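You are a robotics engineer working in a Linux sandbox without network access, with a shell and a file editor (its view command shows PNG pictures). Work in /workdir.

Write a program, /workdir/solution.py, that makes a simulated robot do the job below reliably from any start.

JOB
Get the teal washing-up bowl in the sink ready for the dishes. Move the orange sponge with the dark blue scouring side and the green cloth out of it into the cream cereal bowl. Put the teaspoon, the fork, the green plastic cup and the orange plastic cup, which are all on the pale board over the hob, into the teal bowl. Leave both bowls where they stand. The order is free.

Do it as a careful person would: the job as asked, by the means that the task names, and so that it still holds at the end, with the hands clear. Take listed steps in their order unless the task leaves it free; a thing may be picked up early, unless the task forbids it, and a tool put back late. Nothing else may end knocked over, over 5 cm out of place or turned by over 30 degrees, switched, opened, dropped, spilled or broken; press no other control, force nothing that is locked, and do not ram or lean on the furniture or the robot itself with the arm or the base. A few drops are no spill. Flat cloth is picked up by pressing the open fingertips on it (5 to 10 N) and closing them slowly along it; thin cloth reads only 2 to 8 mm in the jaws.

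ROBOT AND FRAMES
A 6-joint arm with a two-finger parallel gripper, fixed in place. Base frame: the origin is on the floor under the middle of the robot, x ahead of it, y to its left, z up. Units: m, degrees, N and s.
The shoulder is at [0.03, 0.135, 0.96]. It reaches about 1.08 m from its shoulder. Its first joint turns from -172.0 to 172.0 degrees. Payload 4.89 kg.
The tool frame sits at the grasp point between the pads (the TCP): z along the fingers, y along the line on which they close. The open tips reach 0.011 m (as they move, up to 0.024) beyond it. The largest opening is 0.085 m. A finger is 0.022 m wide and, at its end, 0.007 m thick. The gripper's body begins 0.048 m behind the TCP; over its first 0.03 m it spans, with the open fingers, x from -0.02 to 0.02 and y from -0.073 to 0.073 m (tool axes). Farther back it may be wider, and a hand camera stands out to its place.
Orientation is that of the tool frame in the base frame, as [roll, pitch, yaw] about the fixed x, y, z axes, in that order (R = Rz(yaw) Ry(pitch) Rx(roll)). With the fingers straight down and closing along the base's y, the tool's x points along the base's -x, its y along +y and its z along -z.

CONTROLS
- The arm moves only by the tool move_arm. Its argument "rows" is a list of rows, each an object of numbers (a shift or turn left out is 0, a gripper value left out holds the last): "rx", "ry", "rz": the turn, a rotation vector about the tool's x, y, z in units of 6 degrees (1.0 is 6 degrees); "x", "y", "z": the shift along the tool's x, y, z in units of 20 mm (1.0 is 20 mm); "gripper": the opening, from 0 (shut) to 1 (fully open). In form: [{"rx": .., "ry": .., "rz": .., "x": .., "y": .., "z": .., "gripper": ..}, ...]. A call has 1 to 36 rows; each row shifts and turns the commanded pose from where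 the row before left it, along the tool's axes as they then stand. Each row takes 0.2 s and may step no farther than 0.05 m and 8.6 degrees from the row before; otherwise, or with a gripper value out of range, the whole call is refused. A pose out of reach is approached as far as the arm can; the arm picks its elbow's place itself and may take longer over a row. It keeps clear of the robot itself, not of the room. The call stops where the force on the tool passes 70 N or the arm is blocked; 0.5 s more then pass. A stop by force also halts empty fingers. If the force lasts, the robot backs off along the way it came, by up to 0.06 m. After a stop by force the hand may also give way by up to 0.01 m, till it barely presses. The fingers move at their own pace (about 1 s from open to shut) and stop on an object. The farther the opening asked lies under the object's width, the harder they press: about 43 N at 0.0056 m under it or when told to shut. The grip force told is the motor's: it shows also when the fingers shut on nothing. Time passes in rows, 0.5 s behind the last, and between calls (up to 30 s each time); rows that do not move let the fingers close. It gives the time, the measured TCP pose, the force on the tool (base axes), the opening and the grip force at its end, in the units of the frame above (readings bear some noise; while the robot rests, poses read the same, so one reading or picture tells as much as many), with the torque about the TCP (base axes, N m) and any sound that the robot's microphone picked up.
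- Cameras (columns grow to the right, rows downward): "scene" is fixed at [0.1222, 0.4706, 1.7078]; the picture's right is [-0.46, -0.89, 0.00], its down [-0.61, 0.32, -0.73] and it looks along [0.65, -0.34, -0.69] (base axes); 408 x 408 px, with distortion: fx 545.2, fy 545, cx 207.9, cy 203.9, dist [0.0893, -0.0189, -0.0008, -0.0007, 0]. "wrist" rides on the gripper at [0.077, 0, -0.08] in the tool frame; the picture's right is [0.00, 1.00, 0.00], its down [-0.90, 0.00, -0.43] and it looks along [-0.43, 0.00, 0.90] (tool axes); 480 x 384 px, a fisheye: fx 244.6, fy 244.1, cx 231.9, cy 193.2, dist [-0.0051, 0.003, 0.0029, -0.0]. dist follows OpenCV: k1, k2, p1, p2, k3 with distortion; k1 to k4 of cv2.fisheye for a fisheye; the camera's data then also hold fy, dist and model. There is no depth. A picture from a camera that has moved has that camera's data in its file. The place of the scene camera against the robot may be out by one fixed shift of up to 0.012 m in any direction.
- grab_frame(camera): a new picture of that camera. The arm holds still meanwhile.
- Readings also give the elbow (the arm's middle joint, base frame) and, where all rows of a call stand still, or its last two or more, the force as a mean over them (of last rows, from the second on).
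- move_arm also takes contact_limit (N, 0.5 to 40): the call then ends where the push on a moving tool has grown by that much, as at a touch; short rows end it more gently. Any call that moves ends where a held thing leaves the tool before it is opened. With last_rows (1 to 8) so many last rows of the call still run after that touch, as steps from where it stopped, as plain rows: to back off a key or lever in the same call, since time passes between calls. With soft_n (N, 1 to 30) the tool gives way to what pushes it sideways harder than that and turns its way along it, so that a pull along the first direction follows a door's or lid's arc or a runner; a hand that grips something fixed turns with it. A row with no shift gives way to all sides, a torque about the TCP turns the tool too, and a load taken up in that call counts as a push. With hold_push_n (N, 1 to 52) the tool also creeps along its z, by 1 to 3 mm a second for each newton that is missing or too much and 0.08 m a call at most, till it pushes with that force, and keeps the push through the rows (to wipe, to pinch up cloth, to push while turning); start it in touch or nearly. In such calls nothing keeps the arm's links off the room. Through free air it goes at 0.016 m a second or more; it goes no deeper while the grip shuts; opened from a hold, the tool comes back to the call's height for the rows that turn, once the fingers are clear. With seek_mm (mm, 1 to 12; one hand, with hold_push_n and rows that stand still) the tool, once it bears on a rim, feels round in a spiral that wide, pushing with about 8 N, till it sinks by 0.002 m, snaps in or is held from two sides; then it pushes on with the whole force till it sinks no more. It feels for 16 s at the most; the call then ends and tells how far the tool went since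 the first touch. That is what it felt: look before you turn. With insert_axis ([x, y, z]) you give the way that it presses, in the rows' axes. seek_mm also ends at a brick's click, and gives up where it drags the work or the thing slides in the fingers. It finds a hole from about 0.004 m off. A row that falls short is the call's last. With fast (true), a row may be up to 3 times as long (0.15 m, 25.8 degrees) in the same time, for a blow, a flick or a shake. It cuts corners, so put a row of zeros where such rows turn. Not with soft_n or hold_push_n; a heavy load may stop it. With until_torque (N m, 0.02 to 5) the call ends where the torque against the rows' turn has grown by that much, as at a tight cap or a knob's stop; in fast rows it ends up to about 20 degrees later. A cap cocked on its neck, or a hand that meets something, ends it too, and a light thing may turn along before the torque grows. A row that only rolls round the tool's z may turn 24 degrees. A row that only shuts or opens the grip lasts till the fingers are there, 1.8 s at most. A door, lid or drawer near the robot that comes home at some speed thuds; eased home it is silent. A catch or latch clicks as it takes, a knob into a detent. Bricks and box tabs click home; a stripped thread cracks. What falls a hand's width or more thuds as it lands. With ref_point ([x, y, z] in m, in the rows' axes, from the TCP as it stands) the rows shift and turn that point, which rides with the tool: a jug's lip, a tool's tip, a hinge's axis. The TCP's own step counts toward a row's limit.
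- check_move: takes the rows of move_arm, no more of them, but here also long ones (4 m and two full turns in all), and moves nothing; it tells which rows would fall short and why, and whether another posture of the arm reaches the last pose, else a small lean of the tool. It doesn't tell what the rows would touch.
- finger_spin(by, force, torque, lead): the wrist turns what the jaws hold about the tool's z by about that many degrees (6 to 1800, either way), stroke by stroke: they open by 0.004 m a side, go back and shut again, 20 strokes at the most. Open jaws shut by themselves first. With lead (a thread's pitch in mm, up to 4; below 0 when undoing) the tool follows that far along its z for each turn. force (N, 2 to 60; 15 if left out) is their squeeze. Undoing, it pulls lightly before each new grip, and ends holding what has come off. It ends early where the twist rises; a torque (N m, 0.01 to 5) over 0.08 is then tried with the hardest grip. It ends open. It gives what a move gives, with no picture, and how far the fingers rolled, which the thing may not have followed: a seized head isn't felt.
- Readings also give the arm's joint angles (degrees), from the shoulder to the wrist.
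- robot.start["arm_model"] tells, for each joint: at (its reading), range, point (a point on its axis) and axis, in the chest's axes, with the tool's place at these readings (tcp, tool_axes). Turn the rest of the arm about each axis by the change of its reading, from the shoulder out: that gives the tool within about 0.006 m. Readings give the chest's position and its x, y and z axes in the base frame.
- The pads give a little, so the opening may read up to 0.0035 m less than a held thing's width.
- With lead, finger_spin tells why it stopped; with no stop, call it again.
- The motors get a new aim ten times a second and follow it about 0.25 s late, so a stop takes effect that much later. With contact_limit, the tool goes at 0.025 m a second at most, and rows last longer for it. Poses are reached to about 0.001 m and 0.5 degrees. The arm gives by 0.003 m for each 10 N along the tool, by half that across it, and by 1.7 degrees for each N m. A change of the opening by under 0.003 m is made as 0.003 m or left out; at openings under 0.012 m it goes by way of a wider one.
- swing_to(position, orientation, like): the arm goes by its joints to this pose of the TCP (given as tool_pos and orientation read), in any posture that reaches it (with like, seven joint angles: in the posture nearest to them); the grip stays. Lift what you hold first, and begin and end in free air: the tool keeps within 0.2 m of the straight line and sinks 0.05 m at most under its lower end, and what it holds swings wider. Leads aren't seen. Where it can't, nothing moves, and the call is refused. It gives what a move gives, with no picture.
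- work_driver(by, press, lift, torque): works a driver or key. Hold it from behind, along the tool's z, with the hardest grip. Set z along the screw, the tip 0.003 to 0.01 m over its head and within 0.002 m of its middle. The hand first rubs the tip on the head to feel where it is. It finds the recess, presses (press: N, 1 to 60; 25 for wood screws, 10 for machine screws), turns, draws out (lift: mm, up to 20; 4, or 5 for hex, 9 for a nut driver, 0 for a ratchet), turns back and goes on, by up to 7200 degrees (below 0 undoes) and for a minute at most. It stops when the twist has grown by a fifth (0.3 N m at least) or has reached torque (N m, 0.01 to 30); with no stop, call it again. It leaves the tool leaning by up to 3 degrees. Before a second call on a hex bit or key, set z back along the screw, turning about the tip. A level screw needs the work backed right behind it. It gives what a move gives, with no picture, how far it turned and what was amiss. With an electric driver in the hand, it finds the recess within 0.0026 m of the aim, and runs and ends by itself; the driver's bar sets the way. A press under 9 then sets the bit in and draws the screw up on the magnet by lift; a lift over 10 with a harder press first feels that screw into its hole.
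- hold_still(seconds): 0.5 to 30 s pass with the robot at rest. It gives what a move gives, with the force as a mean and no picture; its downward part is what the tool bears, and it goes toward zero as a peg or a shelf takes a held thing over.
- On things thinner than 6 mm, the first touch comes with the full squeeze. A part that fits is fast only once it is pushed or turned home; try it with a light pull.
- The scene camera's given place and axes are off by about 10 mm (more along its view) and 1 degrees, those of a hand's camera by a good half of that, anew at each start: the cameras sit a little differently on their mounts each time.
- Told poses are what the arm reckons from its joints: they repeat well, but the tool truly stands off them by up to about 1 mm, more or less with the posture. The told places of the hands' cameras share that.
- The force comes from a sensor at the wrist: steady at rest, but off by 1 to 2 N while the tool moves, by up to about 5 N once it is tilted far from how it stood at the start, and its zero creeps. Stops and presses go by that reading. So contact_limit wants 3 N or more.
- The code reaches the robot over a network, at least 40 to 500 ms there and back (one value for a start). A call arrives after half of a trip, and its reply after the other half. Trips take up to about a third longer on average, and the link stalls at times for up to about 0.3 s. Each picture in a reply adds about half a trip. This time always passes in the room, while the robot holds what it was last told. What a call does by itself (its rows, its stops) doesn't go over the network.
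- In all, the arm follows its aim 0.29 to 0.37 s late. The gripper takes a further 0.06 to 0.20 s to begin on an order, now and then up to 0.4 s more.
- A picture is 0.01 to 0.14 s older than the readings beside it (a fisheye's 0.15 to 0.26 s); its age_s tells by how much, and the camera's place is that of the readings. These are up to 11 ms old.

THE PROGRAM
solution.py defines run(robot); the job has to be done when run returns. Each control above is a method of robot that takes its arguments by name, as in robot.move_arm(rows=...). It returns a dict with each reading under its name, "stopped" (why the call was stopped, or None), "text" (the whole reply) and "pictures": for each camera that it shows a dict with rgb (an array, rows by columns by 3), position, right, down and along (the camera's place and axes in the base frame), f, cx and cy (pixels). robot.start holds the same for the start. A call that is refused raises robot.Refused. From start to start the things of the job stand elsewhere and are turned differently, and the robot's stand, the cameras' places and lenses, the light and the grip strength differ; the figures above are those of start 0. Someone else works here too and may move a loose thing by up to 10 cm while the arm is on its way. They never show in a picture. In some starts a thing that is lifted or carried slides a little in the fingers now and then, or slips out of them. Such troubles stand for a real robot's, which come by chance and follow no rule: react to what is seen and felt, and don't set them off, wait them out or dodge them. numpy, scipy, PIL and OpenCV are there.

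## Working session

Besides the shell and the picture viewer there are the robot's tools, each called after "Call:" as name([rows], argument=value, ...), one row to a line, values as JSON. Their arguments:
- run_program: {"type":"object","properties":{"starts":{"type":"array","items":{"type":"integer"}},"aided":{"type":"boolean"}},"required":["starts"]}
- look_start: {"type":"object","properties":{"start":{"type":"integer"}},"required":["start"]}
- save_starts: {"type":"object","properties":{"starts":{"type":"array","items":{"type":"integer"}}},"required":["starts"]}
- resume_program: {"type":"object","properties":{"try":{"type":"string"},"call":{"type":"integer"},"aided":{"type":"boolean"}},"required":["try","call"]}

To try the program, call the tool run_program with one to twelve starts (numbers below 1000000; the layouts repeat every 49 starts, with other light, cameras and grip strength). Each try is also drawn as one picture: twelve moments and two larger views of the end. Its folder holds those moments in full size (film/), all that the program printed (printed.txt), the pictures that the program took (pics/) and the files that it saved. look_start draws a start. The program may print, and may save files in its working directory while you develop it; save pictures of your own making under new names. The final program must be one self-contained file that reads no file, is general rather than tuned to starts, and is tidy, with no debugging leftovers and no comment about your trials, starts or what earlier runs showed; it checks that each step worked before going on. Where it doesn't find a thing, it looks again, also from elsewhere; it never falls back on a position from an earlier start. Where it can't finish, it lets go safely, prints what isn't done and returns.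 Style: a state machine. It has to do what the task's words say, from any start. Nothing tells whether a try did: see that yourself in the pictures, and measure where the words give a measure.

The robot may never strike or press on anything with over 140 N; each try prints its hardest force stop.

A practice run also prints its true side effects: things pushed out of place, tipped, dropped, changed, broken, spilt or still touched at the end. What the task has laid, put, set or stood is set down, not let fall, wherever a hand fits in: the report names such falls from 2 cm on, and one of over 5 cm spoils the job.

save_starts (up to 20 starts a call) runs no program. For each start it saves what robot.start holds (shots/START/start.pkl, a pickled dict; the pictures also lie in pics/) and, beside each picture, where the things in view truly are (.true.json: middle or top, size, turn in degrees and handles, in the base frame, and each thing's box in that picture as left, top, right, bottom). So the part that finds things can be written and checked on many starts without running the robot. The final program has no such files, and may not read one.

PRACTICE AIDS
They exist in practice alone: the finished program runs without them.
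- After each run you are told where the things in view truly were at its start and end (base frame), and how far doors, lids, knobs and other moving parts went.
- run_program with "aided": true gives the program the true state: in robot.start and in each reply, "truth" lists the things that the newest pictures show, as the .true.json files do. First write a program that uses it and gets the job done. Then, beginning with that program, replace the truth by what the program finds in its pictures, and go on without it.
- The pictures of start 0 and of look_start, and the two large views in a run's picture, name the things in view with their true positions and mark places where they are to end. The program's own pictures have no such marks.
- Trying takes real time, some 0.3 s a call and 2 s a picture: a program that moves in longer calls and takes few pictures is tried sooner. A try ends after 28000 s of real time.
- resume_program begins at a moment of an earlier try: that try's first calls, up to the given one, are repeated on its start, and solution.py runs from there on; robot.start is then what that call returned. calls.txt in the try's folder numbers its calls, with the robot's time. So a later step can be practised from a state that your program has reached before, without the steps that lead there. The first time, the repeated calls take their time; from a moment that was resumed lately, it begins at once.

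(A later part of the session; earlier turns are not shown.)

Call:
run_program(starts=[0,3], aided=true)

```text
start 0: the program ran to its end; ended at 173 s after 101 calls; force stops 0; side effects: none; picture: runs/018_start0/film.png
truly, at the start (base frame, m): scouring sponge middle [0.845, -0.229, 0.819]; cereal bowl middle [0.736, 0.152, 0.946], turned 0.0 degrees; microfibre cloth middle [0.824, -0.138, 0.792], its own corners [[0.768, -0.074, 0.842], [0.739, -0.21, 0.805], [0.875, -0.146, 0.812], [0.897, -0.11, 0.824]], 41% lying open; teaspoon middle [0.682, 0.306, 0.919], turned -158.0 degrees; washing-up bowl middle [0.816, -0.161, 0.824], turned -87.0 degrees; fork middle [0.762, 0.408, 0.923], turned -175.0 degrees; plastic cup middle [0.869, 0.163, 0.962], turned 78.0 degrees; plastic cup middle [0.837, 0.315, 0.962], turned 96.0 degrees
truly, at the end (base frame, m): scouring sponge middle [0.845, -0.229, 0.819]; cereal bowl middle [0.736, 0.152, 0.946], turned 0.0 degrees; teaspoon middle [0.682, 0.306, 0.919], turned -158.0 degrees; washing-up bowl middle [0.816, -0.161, 0.824], turned -87.0 degrees; fork middle [0.725, 0.39, 0.923], turned -175.0 degrees; plastic cup middle [0.869, 0.163, 0.962], turned 78.0 degrees; plastic cup middle [0.837, 0.315, 0.962], turned 96.0 degrees; hob cover board middle [0.737, 0.279, 0.906], turned -93.0 degrees; sink plug's pull ring middle [0.73, 0.575, 0.887], turned to -0.0 degrees (shut 0.0, open 180.0); sink plug middle [0.74, 0.575, 0.884], turned -90.0 degrees; flame guard middle [0.982, 0.264, 0.978], turned to 94.0 degrees (shut 0.0, open 94.0); large ring knob middle [0.618, 0.28, 0.749], turned to 0.0 degrees (shut 0.0, open 150.0); rear ring knob middle [0.618, 0.19, 0.749], turned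 to 0.0 degrees (shut 0.0, open 150.0); dish brush middle [0.75, 0.78, 0.9], turned -87.0 degrees; front ring knob middle [0.618, 0.1, 0.749], turned to 0.0 degrees (shut 0.0, open 150.0)
truly, parts that move: large ring knob turns from 0 (shut) to 150 (open) degrees: 0 at the start, 0 to 0 on the way, 0 at the end; flame guard turns from 0 (shut) to 94 (open) degrees: 94 at the start, 94 to 94 on the way, 94 at the end; rear ring knob turns from 0 (shut) to 150 (open) degrees: 0 at the start, 0 to 0 on the way, 0 at the end; front ring knob turns from 0 (shut) to 150 (open) degrees: 0 at the start, 0 to 0 on the way, 0 at the end; sink plug's pull ring turns from 0 (shut) to 180 (open) degrees: -0 at the start, -0 to -0 on the way, -0 at the end
fork [(-0.06, 0.0052), (-0.04, 0.0074), (-0.02, 0.0097), (0, 0.0113), (0.015, 0.012), (0.03, 0.0107), (0.045, 0.0065), (0.06, 0.0046), (0.08, 0.0028)]
teaspoon [(-0.05, 0.0029), (-0.03, 0.0068), (-0.015, 0.0095), (0, 0.0117), (0.015, 0.0136), (0.03, 0.013)]
-0.005 0.008 42.7 slide 0.0002 tilt 0 [1.033, 1.056]
0.015 0.0071 42.7 slide 0.0006 tilt 1 [1.033, 1.056]
-0.005 0.008 42.7 slide -0.0 tilt 0 [1.034, 1.056]
0.015 0.0071 lost at [0.7004 0.3889 1.0145] stopped in row 6: the held thi
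-0.005 0.008 43.0 slide -0.0003 tilt 0 [1.034, 1.056]
0.015 0.0071 42.2 slide -0.0002 tilt 2 [1.029, 1.059]

start 3: the program crashed; ended at 41 s after 21 calls; force stops 0; side effects: none; picture: runs/018_start3/film.png
truly, at the start (base frame, m): scouring sponge middle [0.895, -0.179, 0.819]; cereal bowl middle [0.717, 0.221, 0.946], turned 169.0 degrees; microfibre cloth middle [0.874, -0.088, 0.792], its own corners [[0.818, -0.024, 0.842], [0.789, -0.16, 0.805], [0.925, -0.096, 0.812], [0.947, -0.06, 0.824]], 41% lying open; teaspoon middle [0.86, 0.343, 0.919], turned -175.0 degrees; washing-up bowl middle [0.866, -0.11, 0.824], turned -87.0 degrees; fork middle [0.725, 0.434, 0.923], turned 2.0 degrees; plastic cup middle [0.929, 0.21, 0.962], turned 94.0 degrees; plastic cup middle [0.903, 0.428, 0.962], turned -53.0 degrees
truly, at the end (base frame, m): scouring sponge middle [0.895, -0.179, 0.819]; cereal bowl middle [0.717, 0.221, 0.946], turned 169.0 degrees; microfibre cloth middle [0.874, -0.088, 0.792], its own corners [[0.818, -0.024, 0.842], [0.789, -0.16, 0.805], [0.925, -0.096, 0.812], [0.947, -0.06, 0.824]], 41% lying open; teaspoon middle [0.86, 0.343, 0.919], turned -175.0 degrees; washing-up bowl middle [0.866, -0.11, 0.824], turned -87.0 degrees; fork middle [0.725, 0.434, 0.923], turned 2.0 degrees; plastic cup middle [0.929, 0.21, 0.962], turned 94.0 degrees; plastic cup middle [0.903, 0.428, 0.962], turned -52.0 degrees; hob cover board middle [0.787, 0.329, 0.906], turned -93.0 degrees; sink plug's pull ring middle [0.779, 0.625, 0.887], turned to -0.0 degrees (shut 0.0, open 180.0); sink plug middle [0.79, 0.625, 0.884], turned -90.0 degrees; flame guard middle [1.032, 0.314, 0.978], turned to 94.0 degrees (shut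 0.0, open 94.0); dish rack middle [1.015, 0.8, 0.943], turned -90.0 degrees
truly, parts that move: large ring knob turns from 0 (shut) to 150 (open) degrees: 0 at the start, 0 to 0 on the way, 0 at the end; rear ring knob turns from 0 (shut) to 150 (open) degrees: 0 at the start, 0 to 0 on the way, 0 at the end; front ring knob turns from 0 (shut) to 150 (open) degrees: 0 at the start, 0 to 0 on the way, 0 at the end; flame guard turns from 0 (shut) to 94 (open) degrees: 94 at the start, 94 to 94 on the way, 94 at the end; sink plug's pull ring turns from 0 (shut) to 180 (open) degrees: -0 at the start, -0 to -0 on the way, -0 at the end
fork [(-0.06, 0.0049), (-0.04, 0.0072), (-0.02, 0.0094), (0, 0.0109), (0.015, 0.012), (0.03, 0.0105), (0.045, 0.0064), (0.06, 0.0046), (0.08, 0.0027)]
Traceback (most recent call last):
  File "solution.py", line 1333, in run
    print(name,out); arm.move(a.at_height(1.05))
                     ~~~~~~~~^^^^^^^^^^^^^^^^^^^
  File "solution.py", line 652, in move
    raise Trouble("the arm fell short of its aim")
<run_path>.Trouble: the arm fell short of its aim
```

```bash
cd /workdir && ls src dev runs | head -100 && wc -l src/*.py && cat dev/build.sh && cat src/00_head.py src/10_view.py
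```

```text
dev:
base.py
build.sh
cal.pkl
cam.py
col.py
e1.py
e10.py
e2.py
e3.py
e4.py
e5.py
e6.py
e7.py
e8.py
e9.py
geo.py
geo2.py
kin.py
lg.sh
lib.py
mk.sh
mont.py
off4.npy
scan.py
show.py
stats.py
t1.py
t2.py
t3.py
t4.py
t5.py
t6.py
t7.py
t8.py
tri.py
wrap.py
x1.py
zoom.py

runs:
002_start1
005_start4
006_start4
007_start4
008_start4
009_start4
010_start4
011_start4
012_start4
013_start4
014_start0
014_start11
014_start13
014_start14
014_start20
014_start22
014_start31
014_start40
014_start44
014_start48
014_start6
014_start9
015_start0
016_start0
017_start1
017_start10
017_start12
017_start2
017_start3
017_start5
017_start7
017_start8
018_start0
018_start3

src:
00_head.py
10_view.py
12_fit.py
14_cutlery.py
16_soft.py
20_arm.py
30_kitchen.py
40_things.py
50_job.py
  107 src/00_head.py
  126 src/10_view.py
  139 src/12_fit.py
  106 src/14_cutlery.py
   36 src/16_soft.py
  154 src/20_arm.py
  116 src/30_kitchen.py
  414 src/40_things.py
  121 src/50_job.py
 1319 total
#!/bin/bash
cd /workdir; if [ "$1" = final ]; then cat src/*.py > solution.py; else cat src/*.py dev/wrap.py > solution.py; fi; python3 -c "import ast;ast.parse(open('/workdir/solution.py').read())"; wc -l solution.py
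"""Get the washing-up bowl ready: cloth and sponge into the cereal bowl, cutlery and cups in.

The file has four layers: geometry, vision, motion, and the state machine (class Job).
Lengths are in metres and angles in degrees, in the robot's base frame unless said otherwise.
"""
import itertools
import math
from collections import Counter
from dataclasses import dataclass, replace
from enum import Enum, auto
from functools import cached_property

import cv2
import numpy as np
from scipy import ndimage
from scipy.optimize import least_squares
from scipy.spatial import cKDTree
from scipy.spatial.transform import Rotation

# ---------------------------------------------------------------------------- geometry

UP = np.array([0.0, 0.0, 1.0])
FULL_OPENING = 0.085

# Heights of the kitchen's surfaces.
BOARD_Z = 0.912
HOB_Z = 0.875
BASIN_FLOOR_Z = 0.774
BASIN_RIM_Z = 0.878
BOWL_RIM_Z = 0.98

# The board's middle as seen from the sink, its half sizes and its heading.
BOARD_FROM_SINK = np.array([-0.08, 0.44, 0.0])
BOARD_HALF = np.array([0.188, 0.189])
BOARD_HEADING = -3.0


def unit(v):
    v = np.asarray(v, float)
    return v / (np.linalg.norm(v, axis=-1, keepdims=True) + 1e-12)


def level(p, z=0.0):
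    """The point p, set at height z."""
    return np.array([p[0], p[1], z])


def apart(a, b):
    """Distance between two points in plan."""
    return math.hypot(a[0] - b[0], a[1] - b[1])


def along(heading):
    return np.array([math.cos(math.radians(heading)), math.sin(math.radians(heading)), 0.0])


def heading_of(v):
    return math.degrees(math.atan2(v[1], v[0]))


def wrap(angle):
    return (angle + 180.0) % 360.0 - 180.0


def turn(axis, angle):
    return Rotation.from_rotvec(unit(axis) * math.radians(angle)).as_matrix()


def tool_axes(spin, lean=0.0, toward=0.0):
    """Fingers down, spun about the vertical, then leaning with their tips toward a heading."""
    return turn(along(toward - 90), lean) @ turn(UP, spin) @ np.diag([-1.0, 1.0, -1.0])


def rings(profile, count=36):
    """Points on a body of revolution, given as (radius, height) pairs."""
    a = np.arange(count) * 2 * np.pi / count
    return np.vstack([np.column_stack([r * np.cos(a), r * np.sin(a), np.full(count, z)])
                      for r, z in profile])


def corners(xs, ys, zs):
    return np.array(list(itertools.product(xs, ys, zs)), float)


def strung(knots, step=0.005):
    """Points along a polyline, about one step apart."""
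    knots = np.array(knots, float)
    return np.vstack([np.linspace(a, b, 2 + int(np.linalg.norm(b - a) / step))
                      for a, b in zip(knots, knots[1:])])


@dataclass
class Pose:
    centre: np.ndarray
    axes: np.ndarray

    def apply(self, points):
        return self.centre + points @ self.axes.T

    def local(self, points):
        return (points - self.centre) @ self.axes


def upright(centre, heading=0.0):
    return Pose(np.array(centre, float), turn(UP, heading))


# ------------------------------------------------------------------------------ vision

# Hue range (degrees) and least saturation of each colour, after white balance.
COLOURS = {
    "teal": (170, 201, 0.45),
    "blue": (201, 250, 0.30),
    "lime": (75, 111, 0.22),
    "green": (108, 155, 0.25),
    "orange": (8, 36, 0.48),
    "cream": (39, 72, 0.09),
}


class Camera:
    """What is learnt about one camera: how it sits on its mount, and its colour cast."""

    def __init__(self):
        self.mount = np.zeros(6)
        self.gain = np.ones(3)


class View:
    """One picture, with its geometry and its colour masks."""

    def __init__(self, picture, camera, tool=None, opening=FULL_OPENING, held=()):
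        self.picture, self.camera = picture, camera
        self.tool, self.opening, self.held = tool, opening, held
        u, _, vt = np.linalg.svd(np.array([picture["right"], picture["down"], picture["along"]]))
        self.axes = (u @ vt).T
        self.focal = np.array([picture["f"], picture.get("fy", picture["f"])])
        self.middle = np.array([picture["cx"], picture["cy"]])
        self.dist = list(picture.get("dist", [])) + [0.0] * 5
        self.fisheye = picture.get("model") == "fisheye"
        self.masks = {}

    def pose(self, mount=None):
        mount = self.camera.mount if mount is None else mount
        return Pose(self.picture["position"] + self.axes @ mount[:3],
                    self.axes @ Rotation.from_rotvec(mount[3:]).as_matrix())

    def project(self, points, mount=None):
        c, k = self.pose(mount).local(points), self.dist
        r = np.hypot(c[..., 0], c[..., 1]) + 1e-12
        if self.fisheye:
            t = np.arctan2(r, c[..., 2])
            scale = t * (1 + k[0] * t**2 + k[1] * t**4 + k[2] * t**6 + k[3] * t**8)
        else:
            t = np.minimum(r / np.maximum(c[..., 2], 1e-6), 1.2)
            scale = t * (1 + k[0] * t**2 + k[1] * t**4 + k[4] * t**6)
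        return self.middle + self.focal * c[..., :2] * (scale / r)[..., None]

    def rays(self, pixels):
        """Directions of sight; the lens's slight distortion is left out."""
        q = (np.asarray(pixels, float) - self.middle) / self.focal
        r = np.linalg.norm(q, axis=-1, keepdims=True) + 1e-12
        t = r if self.fisheye else np.arctan(r)
        return np.concatenate([q / r * np.sin(t), np.cos(t)], -1) @ self.pose().axes.T

    def on_level(self, pixels, z):
        """Where the lines of sight through these pixels meet the height z."""
        eye, d = self.pose().centre, self.rays(pixels)
        return eye + d * (z - eye[2]) / np.minimum(d[..., 2:], -1e-3)

    @staticmethod
    def sample(image, pixels):
        flat = pixels.reshape(-1, pixels.shape[-2], 2).astype(np.float32)
        values = cv2.remap(image, flat[..., 0], flat[..., 1], cv2.INTER_LINEAR)
        return values.reshape(pixels.shape[:-1] + image.shape[2:])

    def silhouette(self, points):
        image = np.zeros(self.picture["rgb"].shape[:2], np.uint8)
        cv2.fillConvexPoly(image, cv2.convexHull(self.project(points).round().astype(np.int32)), 1)
        return image

    @cached_property
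    def clear(self):
        """1 where the room shows; 0 on the hand, on what it holds and outside the lens."""
        rows, columns = np.indices(self.picture["rgb"].shape[:2])
        hidden = np.hypot(columns - self.middle[0], rows - self.middle[1]) > 1.02 * self.focal[0]
        hidden = hidden.astype(np.uint8)
        if self.held:
            hidden |= self.coloured(self.held).astype(np.uint8)
        if self.tool is not None:
            for part in hand_parts(self.opening):
                hidden |= self.silhouette(self.tool.apply(part))
        return 1 - cv2.dilate(hidden, np.ones((9, 9))).astype(np.float32)

    @cached_property
    def rgb(self):
        raw = self.picture["rgb"].astype(np.float32) / 255
        return cv2.GaussianBlur(raw, (0, 0), 0.7) * self.camera.gain.astype(np.float32)

    def coloured(self, colours):
        """1 where the picture has one of these colours; glare pales them and shifts their hue."""
        hue, saturation, value = cv2.split(cv2.cvtColor(self.rgb, cv2.COLOR_RGB2HSV))
        glare = self.picture["rgb"].max(2) >= 248
        hit = glare & (saturation < 0.2) & ("cream" in colours)
        for low, high, least in (COLOURS[c] for c in colours):
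            hit |= ((hue >= low) & (hue < high + 12 * glare) & (value > 0.05)
                    & (saturation > least * (1 - 0.3 * glare)))
        hit = cv2.medianBlur(hit.astype(np.float32), 3)
        return cv2.morphologyEx(hit, cv2.MORPH_CLOSE, np.ones((7, 7))) if colours[1:] else hit

    def mask(self, colours):
        if colours not in self.masks:
            self.masks[colours] = self.coloured(colours) * self.clear
        return self.masks[colours]


def tip_reach(opening):
    """How far the fingertips stand beyond the TCP."""
    return 0.024 - 0.013 * (opening / FULL_OPENING) ** 2


def hand_parts(opening):
    """The gripper as convex point sets in the tool frame."""
    half, tip = opening / 2, tip_reach(opening)
    parts = [corners((-0.03, 0.03), (-0.036, 0.036), (-0.066, -0.1))]
    for side in (np.array([1, 1, 1]), np.array([1, -1, 1])):
        pad = corners((-0.011, 0.011), (half, half + 0.008), (tip, tip - 0.04))
        joint = corners((-0.018, 0.018), (half - 0.004, half + 0.026), (tip - 0.042, tip - 0.055))
        root = corners((-0.02, 0.02), (0.0, half / 2 + 0.055), (-0.085,))
        parts += [pad * side, np.vstack([joint, root]) * side]
    return parts
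```

```bash
cd /workdir && cat src/12_fit.py src/14_cutlery.py src/16_soft.py
```

```text
@dataclass
class Shape:
    """A convex thing: its colours, its hull, and test points on it and just beside it."""
    colours: tuple
    hull: np.ndarray
    inner: np.ndarray = None
    beside: np.ndarray = None


CUP_HEIGHT = 0.1
CUP_HULL = rings([(0.026, -0.05), (0.037, 0.05)])
CUP_INNER = rings([(0.022, -0.04), (0.027, 0.0), (0.032, 0.045)], 8)
SPONGE_HALF = np.array([0.04, 0.041, 0.011])

SHAPES = {
    "basin": Shape(("teal",), rings([(0.132, 0.869)]),
                   rings([(0.12, 0.868)], 24), rings([(0.155, 0.875)], 24)),
    "bowl": Shape(("cream",), rings([(0.075, 0.978), (0.06, 0.94), (0.035, 0.913)]),
                  rings([(0.066, 0.975), (0.045, 0.96)], 16), rings([(0.09, 0.98)], 24)),
    "green cup": Shape(("green",), CUP_HULL, CUP_INNER),
    "orange cup": Shape(("orange",), CUP_HULL, CUP_INNER),
    "sponge": Shape(("orange", "blue"), corners(*[(-h, h) for h in SPONGE_HALF])),
}
IN_PLAN, IN_SPACE = (0, 1), (0, 1, 2, 3, 4, 5)


def plan_grid(middle, half_x, half_y, step):
    return middle + corners(np.arange(-half_x, half_x + 1e-6, step),
                            np.arange(-half_y, half_y + 1e-6, step), (0.0,))


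def likely_spots(views, shape, spots, count=3):
    """The few spots, well apart, at which the upright shape covers most of its colour."""
    score = np.zeros(len(spots))
    for view in views:
        mask = view.mask(shape.colours)
        score += view.sample(mask, view.project(spots[:, None] + shape.inner)).mean(1)
        if shape.beside is not None:
            score -= view.sample(mask, view.project(spots[:, None] + shape.beside)).mean(1)
    best = []
    while len(best) < count and score.max() > 0.2:
        best.append(spots[score.argmax()])
        score[np.linalg.norm(spots - best[-1], axis=1) < 0.04] = 0
    return best


def outline(view, shape, pose, count=64):
    """Evenly spaced points of the shape's outline (own frame), with their picture normals."""
    pixels = view.project(pose.apply(shape.hull))
    a = cv2.convexHull(pixels.astype(np.float32), returnPoints=False)[:, 0]
    b = np.roll(a, -1)
    sides = pixels[b] - pixels[a]
    lengths = np.linalg.norm(sides, axis=1) + 1e-9
    ends = np.cumsum(lengths)
    s = (np.arange(count) + 0.5) * ends[-1] / count
    i = np.searchsorted(ends, s)
    part = ((ends[i] - s) / lengths[i])[:, None]
    points = shape.hull[a[i]] * part + shape.hull[b[i]] * (1 - part)
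    return points, unit(sides[i, ::-1] * [1, -1])


def trace(view, shape, pose, reach):
    """Seek the thing's edge within reach pixels of its expected outline.

    Gives the outline points with an edge, their normals, the edges, and how many are in sight.
    """
    points, normals = outline(view, shape, pose)
    pixels = view.project(pose.apply(points))
    offsets = np.arange(-reach - 4, reach + 4.1, 0.5)
    lines = pixels[:, None] + normals[:, None] * offsets[:, None]
    clear = ndimage.minimum_filter1d(view.sample(view.clear, lines), 13, axis=1) > 0.99
    step = ndimage.correlate1d(view.sample(view.mask(shape.colours), lines),
                               np.r_[np.ones(7), 0, -np.ones(7)] / 7, axis=1)
    slope = np.linalg.norm(np.gradient(view.sample(view.rgb, lines), axis=1), axis=2)
    merit = (step > 0.45) * clear * (abs(offsets) <= reach) * slope / (1 + (offsets / reach) ** 2)
    weight = slope ** 2 * (abs(offsets - offsets[merit.argmax(1), None]) <= 2) + 1e-12
    edges = pixels + normals * ((weight @ offsets) / weight.sum(1))[:, None]
    found = merit.max(1) > 0
    return points[found], normals[found], edges[found], clear[:, len(offsets) // 2].sum()


def shifted(pose, free, values):
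    change = np.zeros(6)
    change[list(free)] = values
    return Pose(pose.centre + change[:3], Rotation.from_rotvec(change[3:]).as_matrix() @ pose.axes)


def misfit(view, pose, traced, mount=None):
    points, normals, edges, _ = traced
    return ((view.project(pose.apply(points), mount) - edges) * normals).sum(1)


def fit(views, shape, pose, free=IN_PLAN, reaches=(14, 7, 3)):
    """Draw the shape's outline onto the edges. Gives the pose and the share that matches."""
    scale = np.array([0.01] * 3 + [0.25] * 3)[list(free)]
    for reach in reaches:
        traces = [trace(view, shape, pose, reach) for view in views]

        def residuals(x):
            moved = shifted(pose, free, x * scale)
            return np.concatenate([x] + [misfit(v, moved, t) for v, t in zip(views, traces)])

        x = least_squares(residuals, np.zeros(len(free)), loss="cauchy", f_scale=reach / 3,
                          max_nfev=12).x
        pose = shifted(pose, free, x * scale)
    matched = sum((abs(misfit(v, pose, t)) < 2).sum() for v, t in zip(views, traces))
    return pose, matched / max(sum(t[3] for t in traces), 28)


def find_upright(views, shape, spots, least=0.45):
    """The pose of a thing standing at one of these spots, or None."""
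    fits = [fit(views, shape, upright(spot)) for spot in likely_spots(views, shape, spots)]
    pose, share = max(fits, key=lambda f: f[1], default=(None, 0))
    return pose if share >= least else None


def calibrate(views, things):
    """Set the camera's mount so that the standing things agree in all views."""
    camera, spread = views[0].camera, np.array([0.004] * 3 + [0.008] * 3)
    names = list(things)
    for reach in (12, 6, 3, 3):
        traces = [(k, view, trace(view, SHAPES[name], things[name], reach))
                  for k, name in enumerate(names) for view in views]

        def poses(x):
            return [shifted(things[name], IN_PLAN, 0.01 * x[6 + 2 * k:8 + 2 * k])
                    for k, name in enumerate(names)]

        def residuals(x):
            moved = poses(x)
            return np.concatenate([x] + [misfit(view, moved[k], traced, x[:6] * spread)
                                         for k, view, traced in traces])

        x = least_squares(residuals, np.r_[camera.mount / spread, np.zeros(2 * len(names))],
                          loss="cauchy", f_scale=reach / 3, max_nfev=15).x
        camera.mount = x[:6] * spread
        things.update(zip(names, poses(x)))


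# Outlines of the cutlery: (distance from the middle toward the head, half width).
CUTLERY = {
    "fork": [(-0.0975, 0.005), (-0.085, 0.006), (-0.02, 0.0045), (0.025, 0.004), (0.04, 0.011),
             (0.055, 0.0125), (0.0975, 0.011)],
    "teaspoon": [(-0.07, 0.004), (-0.06, 0.0055), (-0.01, 0.003), (0.022, 0.003), (0.032, 0.011),
                 (0.046, 0.0145), (0.062, 0.011), (0.07, 0.003)],
}
CUTLERY_RISE = 0.007
CELL = 0.0015


class PlanMap:
    """A square patch of a level surface, as an image: rows run along x and columns along y."""

    def __init__(self, middle, half):
        self.size = 2 * int(half / CELL) + 1
        self.origin = middle - CELL * (self.size // 2) * np.array([1, 1, 0])
        rows, columns = np.indices((self.size, self.size))
        self.points = self.origin + CELL * np.stack([rows, columns, 0 * rows], -1)

    def clutter(self, views, surface, covers):
        """How unlike the plain surface each cell looks (0 to 1), and how well it is seen.

        surface marks the cells of the plain surface; covers are point sets that hide it.
        """
        total, weights = 0.0, 1e-6
        for view in views:
            pixels = view.project(self.points)
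            hidden = cv2.morphologyEx(view.mask(("green", "lime", "orange")), cv2.MORPH_OPEN,
                                      np.ones((13, 13)))
            for points in covers:
                hidden = np.maximum(hidden, view.silhouette(points))
            seen = view.clear * (1 - cv2.dilate(hidden, np.ones((7, 7))))
            known = ((view.sample(seen, pixels) > 0.99) & surface).astype(np.float32)
            shade = np.log(view.sample(view.rgb, pixels).mean(2) + 0.03)
            around = cv2.GaussianBlur(shade * known, (0, 0), 12)
            around /= cv2.GaussianBlur(known, (0, 0), 12) + 1e-9
            filled = np.clip(np.where(known > 0, shade, around) * 70 + 245, 0, 255).astype(np.uint8)
            plain = (cv2.medianBlur(filled, 41) - 245.0) / 70
            grain = np.hypot(*np.gradient(cv2.GaussianBlur(shade, (0, 0), 0.7)))
            odd = np.clip(abs(shade - plain) / 0.2, 0, 1) + np.clip(grain / 0.05, 0, 1)
            weight = known * unit(view.pose().centre - self.points)[..., 2].clip(0) ** 6
            total, weights = total + weight * odd / 2, weights + weight
        return (total / weights).astype(np.float32), (weights > 0.01).astype(np.float32)

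    def steel(self, view, surface):
        """Like clutter, for the washing-up bowl: there steel shows as a lack of teal."""
        pixels = view.project(self.points)
        cups = cv2.morphologyEx(view.mask(("green", "lime", "orange")), cv2.MORPH_OPEN,
                                np.ones((9, 9)))
        seen = view.sample(view.clear * (1 - cv2.dilate(cups, np.ones((7, 7)))), pixels) > 0.99
        rgb = view.sample(view.rgb, pixels)
        redness = rgb[..., 0] / (rgb[..., 1] + 0.02)
        return np.clip((redness - 0.3) / 0.3, 0, 1), (seen & surface).astype(np.float32)

    @staticmethod
    def stencil(name, heading):
        """The piece's outline at this heading, filled, in the middle of a small image."""
        half = np.array(CUTLERY[name])
        edge = np.vstack([half, half[::-1] * [1, -1]]) @ turn(UP, heading)[:2, :2].T
        image = np.zeros((151, 151), np.uint8)
        cv2.fillPoly(image, [((edge[:, ::-1] / CELL + 75) * 16).round().astype(np.int32)], 255,
                     cv2.LINE_AA, 4)
        return image.astype(np.float32) / 255

    def best_match(self, name, evidence, headings, allowed):
        """The pose at which the piece has most evidence on it and least beside it."""
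        best = (-np.inf, None)
        for heading in headings:
            body = self.stencil(name, heading)
            margin = cv2.dilate(body, np.ones((13, 13))) - cv2.dilate(body, np.ones((5, 5)))
            score = cv2.filter2D(evidence, -1, body / body.sum() - 0.4 * margin / margin.sum(),
                                 borderType=cv2.BORDER_CONSTANT)
            cell = np.unravel_index(np.where(allowed, score, -np.inf).argmax(), score.shape)
            if score[cell] > best[0]:
                best = (score[cell], upright(self.points[cell], heading))
        return best

    def find(self, name, odd, seen):
        """The piece's score and pose. Unseen cells count little in the search, more in the fit."""
        score, rough = self.best_match(name, (odd - 0.35) * seen, np.arange(0, 360, 8), seen > 0)
        near = np.linalg.norm(self.points - rough.centre, axis=-1) < 0.03
        headings = heading_of(rough.axes[:, 0]) + np.arange(-5, 6)
        return score, self.best_match(name, (odd - 0.65) * seen, headings, near)[1]

    def beside(self, name, pose):
        """True on the cells that this piece leaves free."""
        local = abs(pose.local(self.points))
        return (local[..., 0] > CUTLERY[name][-1][0] + 0.004) | (local[..., 1] > 0.016)

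    def find_cutlery(self, names, odd, seen, least=0.25):
        """Poses of the named pieces; each may claim its clutter first, and the best deal wins."""
        deals = []
        for order in itertools.permutations(names):
            left, deal, worth = seen, {}, 0.0
            for name in order:
                score, pose = self.find(name, odd, left)
                if score >= least:
                    deal[name] = pose
                    pose.score = score
                    worth += score * self.stencil(name, 0).sum()
                    left = left * self.beside(name, pose)
            deals.append((worth, deal))
        return max(deals, key=lambda d: d[0])[1]


def triangulate_blob(views, colours, spots):
    """Middle of the largest cluster of spots that have the colour in every view that sees them."""
    seen = np.zeros(spots.shape[:-1])
    hits = np.zeros(spots.shape[:-1])
    for view in views:
        pixels = view.project(spots)
        clear = view.sample(view.clear, pixels) > 0.99
        seen += clear
        hits += clear & (view.sample(view.mask(colours), pixels) > 0.5)
    labels, count = ndimage.label((hits == seen) & (hits >= min(2, len(views))))
    sizes = np.bincount(labels.ravel())[1:]
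    return [spots[labels == k + 1] for k in np.argsort(-sizes)[:min(count, 3)]]


def fit_sponge(views, spots):
    """The sponge's pose among this block of spots (its own z is across its faces), or None."""
    shape = SHAPES["sponge"]
    skin = corners(*[np.linspace(-h, h, n) for h, n in zip(SPONGE_HALF * 0.9, (6, 6, 2))])
    attitudes = [turn(UP, heading) @ turn([1, 0, 0], tilt)
                 for tilt, span in ((0, 90), (30, 360), (55, 360), (75, 360), (90, 180))
                 for heading in range(0, span, 15)]

    def cover(pose):
        return sum(view.sample(view.mask(shape.colours), view.project(pose.apply(skin))).mean()
                   for view in views)

    fits = []
    for blob in triangulate_blob(views, shape.colours, spots):
        if len(blob) >= 40:
            seeds = sorted((Pose(blob.mean(0), axes) for axes in attitudes), key=cover)[-5:]
            fits += [fit(views, shape, seed, IN_SPACE, (16, 10, 6, 3)) for seed in seeds]
    pose, share = max(fits, key=lambda f: f[1], default=(None, 0))
    if pose is not None: pose.score = share
    return pose if share >= 0.4 else None
```

```bash
cd /workdir && cat src/20_arm.py src/30_kitchen.py
```

```text
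# ------------------------------------------------------------------------------ motion

class Trouble(Exception):
    """A step did not work; the state machine looks again and retries."""


@dataclass(frozen=True)
class Aim:
    """A pose of the hand. The hand camera stands out toward the heading spin + 180."""
    point: np.ndarray
    spin: float
    lean: float = 0.0
    toward: float = 0.0

    @cached_property
    def pose(self):
        return Pose(self.point, tool_axes(self.spin, self.lean, self.toward))

    def at(self, point):
        return replace(self, point=np.array(point, float))

    def at_height(self, z):
        return self.at(level(self.point, z))

    def by(self, shift):
        return self.at(self.point + shift)

    def back(self, distance):
        return self.by(-distance * self.pose.axes[:, 2])

    def turned(self, angle):
        """Turned about the vertical, which keeps a held thing as level as it was."""
        return replace(self, spin=self.spin + angle, toward=self.toward + angle)


def hand_balls(opening):
    """The hand and its camera as balls in the tool frame: centres and radii."""
    half, tip = opening / 2, tip_reach(opening)
    balls = [(0, 0, z, 0.044) for z in (-0.1, -0.14, -0.19, -0.24)] + [(0.07, 0, -0.098, 0.028)]
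    for x, y in itertools.product((-1, 1), repeat=2):
        balls += [(0.006 * x, (half + 0.003) * y, tip - 0.005, 0.005),
                  (0.005 * x, (half + 0.005) * y, tip - 0.024, 0.007),
                  (0.007 * x, (half + 0.014) * y, tip - 0.052, 0.012),
                  (0.005 * x, (half / 4 + 0.046) * y, -0.072, 0.016)]
    balls = np.array(balls)
    return balls[:, :3], balls[:, 3]


def clearance(tree, aims, opening):
    """The least gap between the hand, at any of these aims, and the obstacle points."""
    centres, radii = hand_balls(opening)
    return (tree.query(np.array([aim.pose.apply(centres) for aim in aims]))[0] - radii).min()


class Arm:
    """The robot's arm: what it can reach, and moves along straight lines."""

    def __init__(self, robot):
        self.robot = robot
        model, chest = robot.start["arm_model"], np.array(robot.start["chest position"])
        joints, axes = np.array(model["point"]) + chest, unit(model["axis"])
        self.base = level(joints[0], joints[1][2])
        self.length = sum(np.linalg.norm(np.cross(joints[b] - joints[a], axes[1]))
                          for a, b in ((1, 3), (3, 4)))
        self.side = (joints[5] - self.base) @ axes[1]
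        self.neck = (joints[4] - joints[6]) @ axes[5]
        self.hand = (np.array(model["tcp"]) + chest - joints[5]) @ axes[6]
        self.opening = min(robot.start["width"], FULL_OPENING)
        self.note(robot.start)

    def note(self, reply):
        axes = Rotation.from_euler("xyz", reply["orientation"], degrees=True).as_matrix()
        lean, toward = math.degrees(math.acos(min(1, -axes[2, 2]))), heading_of(axes[:, 2])
        spin = heading_of((axes.T @ tool_axes(0, lean, toward))[0] * [1, -1, 0])
        self.aim = Aim(np.array(reply["tool_pos"]), spin, lean, toward)
        self.width, self.squeeze = reply["width"], reply["grasp_force"]
        self.force = np.array(reply["ft_force"])

    def azimuth(self, point):
        return heading_of(point - self.base)

    def posture(self, aim):
        """The arm's spare reach, the first joint's angle and the wrist's roll at this aim."""
        x, _, z = aim.pose.axes.T
        wrist = aim.point - self.hand * z - self.base
        swing = heading_of(wrist) - math.degrees(math.asin(self.side / apart(wrist, (0, 0))))
        neck = unit(np.cross(z, along(swing + 90)))
        forearm = wrist - self.neck * neck
        roll = heading_of((-x @ neck, -x @ np.cross(z, neck)))
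        return self.length - math.hypot(forearm @ along(swing), forearm[2]), swing, roll

    def reaches(self, *aims):
        return all(spare > 0.01 and abs(roll) < 171 for spare, _, roll in map(self.posture, aims))

    def within_reach(self, aim):
        """The aim, drawn toward the robot as far as need be."""
        while self.posture(aim)[0] <= 0.01:
            aim = aim.by(-0.005 * along(self.azimuth(aim.point)))
        return aim

    def coordinates(self, aim):
        """Point, spin and lean as numbers to interpolate; the spin keeps off the wrist's stop."""
        _, swing, roll = self.posture(aim)
        spin = swing - roll + wrap(aim.spin - swing + roll)
        return np.r_[aim.point, spin, aim.lean * along(aim.toward)[:2]]

    def rows(self, aims, step):
        rows, pose, here = [], self.aim.pose, self.coordinates(self.aim)
        for there in map(self.coordinates, aims):
            d = there - here
            count = max(np.linalg.norm(d[:3]) / step, (abs(d[3]) + math.hypot(*d[4:])) / 8, 1)
            for c in np.linspace(here, there, math.ceil(count) + 1)[1:]:
                to = Aim(c[:3], c[3], math.hypot(*c[4:]), heading_of(c[4:])).pose
                twist = Rotation.from_matrix(pose.axes.T @ to.axes).as_rotvec(degrees=True)
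                values = np.r_[pose.local(to.centre) / 0.02, twist / 6]
                rows.append(dict(zip(("x", "y", "z", "rx", "ry", "rz"), map(float, values))))
                pose = to
            here = there
        return rows

    def send(self, rows, **options):
        """Run rows. Tells whether a touch ended them; any other stop is trouble."""
        rows = [{"gripper": float(self.opening / FULL_OPENING), **row} for row in rows]
        for first in range(0, len(rows), 36):
            reply = self.robot.move_arm(rows=rows[first:first + 36], **options)
            self.note(reply)
            if reply["stopped"]:
                if "contact_limit" in options and "as was asked" in reply["stopped"]:
                    return True
                raise Trouble(reply["stopped"])
        return False

    def move(self, *aims, step=0.04, opening=None):
        """Go through free air, by way of these aims, and come to rest."""
        self.opening = self.opening if opening is None else opening
        self.send(self.rows(aims, step) + [{}])
        if np.linalg.norm(self.aim.point - aims[-1].point) > 0.012:
            raise Trouble("the arm fell short of its aim")

    def travel(self, aim, height, **options):
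        """Rise to a safe height, cross over, and go down to the aim."""
        ends = [self.within_reach(end.at_height(height)) if end.point[2] < height - 0.004 else end
                for end in (self.aim, aim)]
        self.move(*ends, aim, **options)

    def feel(self, aim, limit=3.0, step=0.005):
        """Go slowly toward the aim; tells whether something was touched on the way."""
        return self.send(self.rows([aim], step), contact_limit=limit)

    def grip(self, *openings, **options):
        self.opening = openings[-1]
        self.send([{"gripper": float(o / FULL_OPENING)} for o in openings], **options)


# ----------------------------------------------------------------------------- kitchen

CUPS = ("orange cup", "green cup")
BASIN_WALL = [(0.075, BASIN_FLOOR_Z), (0.083, 0.785), (0.1, 0.834), (0.113, 0.87),
              (0.12, BASIN_RIM_Z), (0.137, 0.876)]
BOWL_WALL = [(0.035, 0.92), (0.058, 0.94), (0.075, BOWL_RIM_Z)]

# Points on the things (own frames) and on the furniture (from the sink) to keep the hand off.
SKINS = {
    "basin": rings(strung(BASIN_WALL), 120),
    "bowl": rings(strung(BOWL_WALL), 72),
    **dict.fromkeys(CUPS, rings(strung([(0.026, -0.05), (0.037, 0.05), (0, 0.05)]), 36)),
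    **{name: strung([(x, side * y, 0) for side in (1, -1) for x, y in half[::side]])
       for name, half in CUTLERY.items()},
    "sponge": corners(*[np.linspace(-h, h, 9) for h in SPONGE_HALF]),
}
SPOUT = strung([(0.092, -0.055, 0.99), (0.1, -0.055, 1.025), (0.15, -0.056, 1.04),
                (0.2, -0.057, 1.01), (0.207, -0.057, 0.87)])
FURNITURE = np.vstack([
    (SPOUT[:, None] + 0.012 * np.vstack([np.eye(3), -np.eye(3)])).reshape(-1, 3),
    corners((0.159, 0.18), np.arange(0.24, 0.63, 0.01), np.arange(0.9, 1.055, 0.01)),
    corners((0.234,), np.arange(-0.33, 0.66, 0.015), np.arange(0.9, 1.2, 0.015)),
    corners(np.arange(-0.5, 0.24, 0.02), (-0.325,), np.arange(0.86, 1.5, 0.02)),
])

CRUISE_Z = 1.08


class Kitchen:
    """The robot's picture of the place, and the looks that keep it up to date."""

    def __init__(self, robot):
        self.robot, self.arm, self.camera = robot, Arm(robot), Camera()
        self.sink = None
        self.poses = {}
        self.held = ()

    @property
    def board(self):
        return upright(level(self.sink + BOARD_FROM_SINK, BOARD_Z), BOARD_HEADING)

    @property
    def basin(self):
        return self.poses["basin"].centre

    @property
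    def bowl(self):
        return self.poses["bowl"].centre

    def on_board(self, points, inset=0.0):
        return (abs(self.board.local(points)[..., :2]) < BOARD_HALF - inset).all(-1)

    def in_basin(self, point):
        return apart(point, self.basin) < 0.115

    def ground(self, points):
        """The height of whatever a thing would rest on at these points."""
        z = np.where(self.on_board(points), BOARD_Z, HOB_Z)
        for middle, wall in ((self.basin, BASIN_WALL[:-1]), (self.bowl, BOWL_WALL)):
            r = np.linalg.norm((points - middle)[..., :2], axis=-1)
            z = np.where(r < wall[-1][0], np.interp(r, *zip(*wall)), z)
        return z

    def obstacles(self, *without):
        return cKDTree(np.vstack([FURNITURE + self.sink] + [
            pose.apply(SKINS[name]) for name, pose in self.poses.items() if name not in without]))

    def snap(self):
        picture = self.robot.grab_frame(camera="wrist")["pictures"]["wrist"]
        return View(picture, self.camera, self.arm.aim.pose, self.arm.width, self.held)

    def overhead(self, point, z):
        """An aim at height z from which the camera looks straight down on the point."""
        toward = self.arm.azimuth(point) + 8
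        aim = Aim(level(point, z) - 0.036 * along(toward), toward - 180, 25, toward)
        return self.arm.within_reach(aim)

    def look_from(self, aim):
        self.arm.travel(self.arm.within_reach(aim), CRUISE_Z, opening=FULL_OPENING)
        return self.snap()

    def look_over(self, point, z):
        return self.look_from(self.overhead(point, z))

    def look_at_basin(self):
        view = self.look_over(self.basin + [-0.03, 0.01, 0], CRUISE_Z)
        self.follow("basin", [view])
        return view

    def look_at_board(self):
        return [self.look_over(self.board.centre + shift, 1.14)
                for shift in ([0, -0.13, 0], [0.02, 0.06, 0], [-0.12, 0.03, 0])]

    def follow(self, name, views):
        """Find a bowl again, at or near its last place; tells whether it was seen."""
        pose = find_upright(views, SHAPES[name],
                            plan_grid(self.poses[name].centre, 0.12, 0.12, 0.01))
        if pose is not None:
            self.poses[name] = pose
        return pose is not None

    def balance_colours(self, view):
        """Take the board to be a neutral grey."""
        spots = self.board.apply(plan_grid(np.array([-0.03, 0.05, 0]), 0.13, 0.11, 0.015))
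        pixels = view.project(spots)
        rgb = view.sample(view.rgb, pixels)[view.sample(view.clear, pixels) > 0.99] + 1e-3
        self.camera.gain = self.camera.gain / np.median(rgb / rgb.mean(1, keepdims=True), 0)

    def cutlery_on_board(self, views, names, middle, half):
        plan = PlanMap(level(middle, BOARD_Z + CUTLERY_RISE), half)
        covers = [pose.apply(SHAPES[name].hull) for name, pose in self.poses.items()
                  if name in ("bowl",) + CUPS]
        odd, seen = plan.clutter(views, self.on_board(plan.points, 0.006), covers)
        return plan.find_cutlery(names, odd, seen)
```

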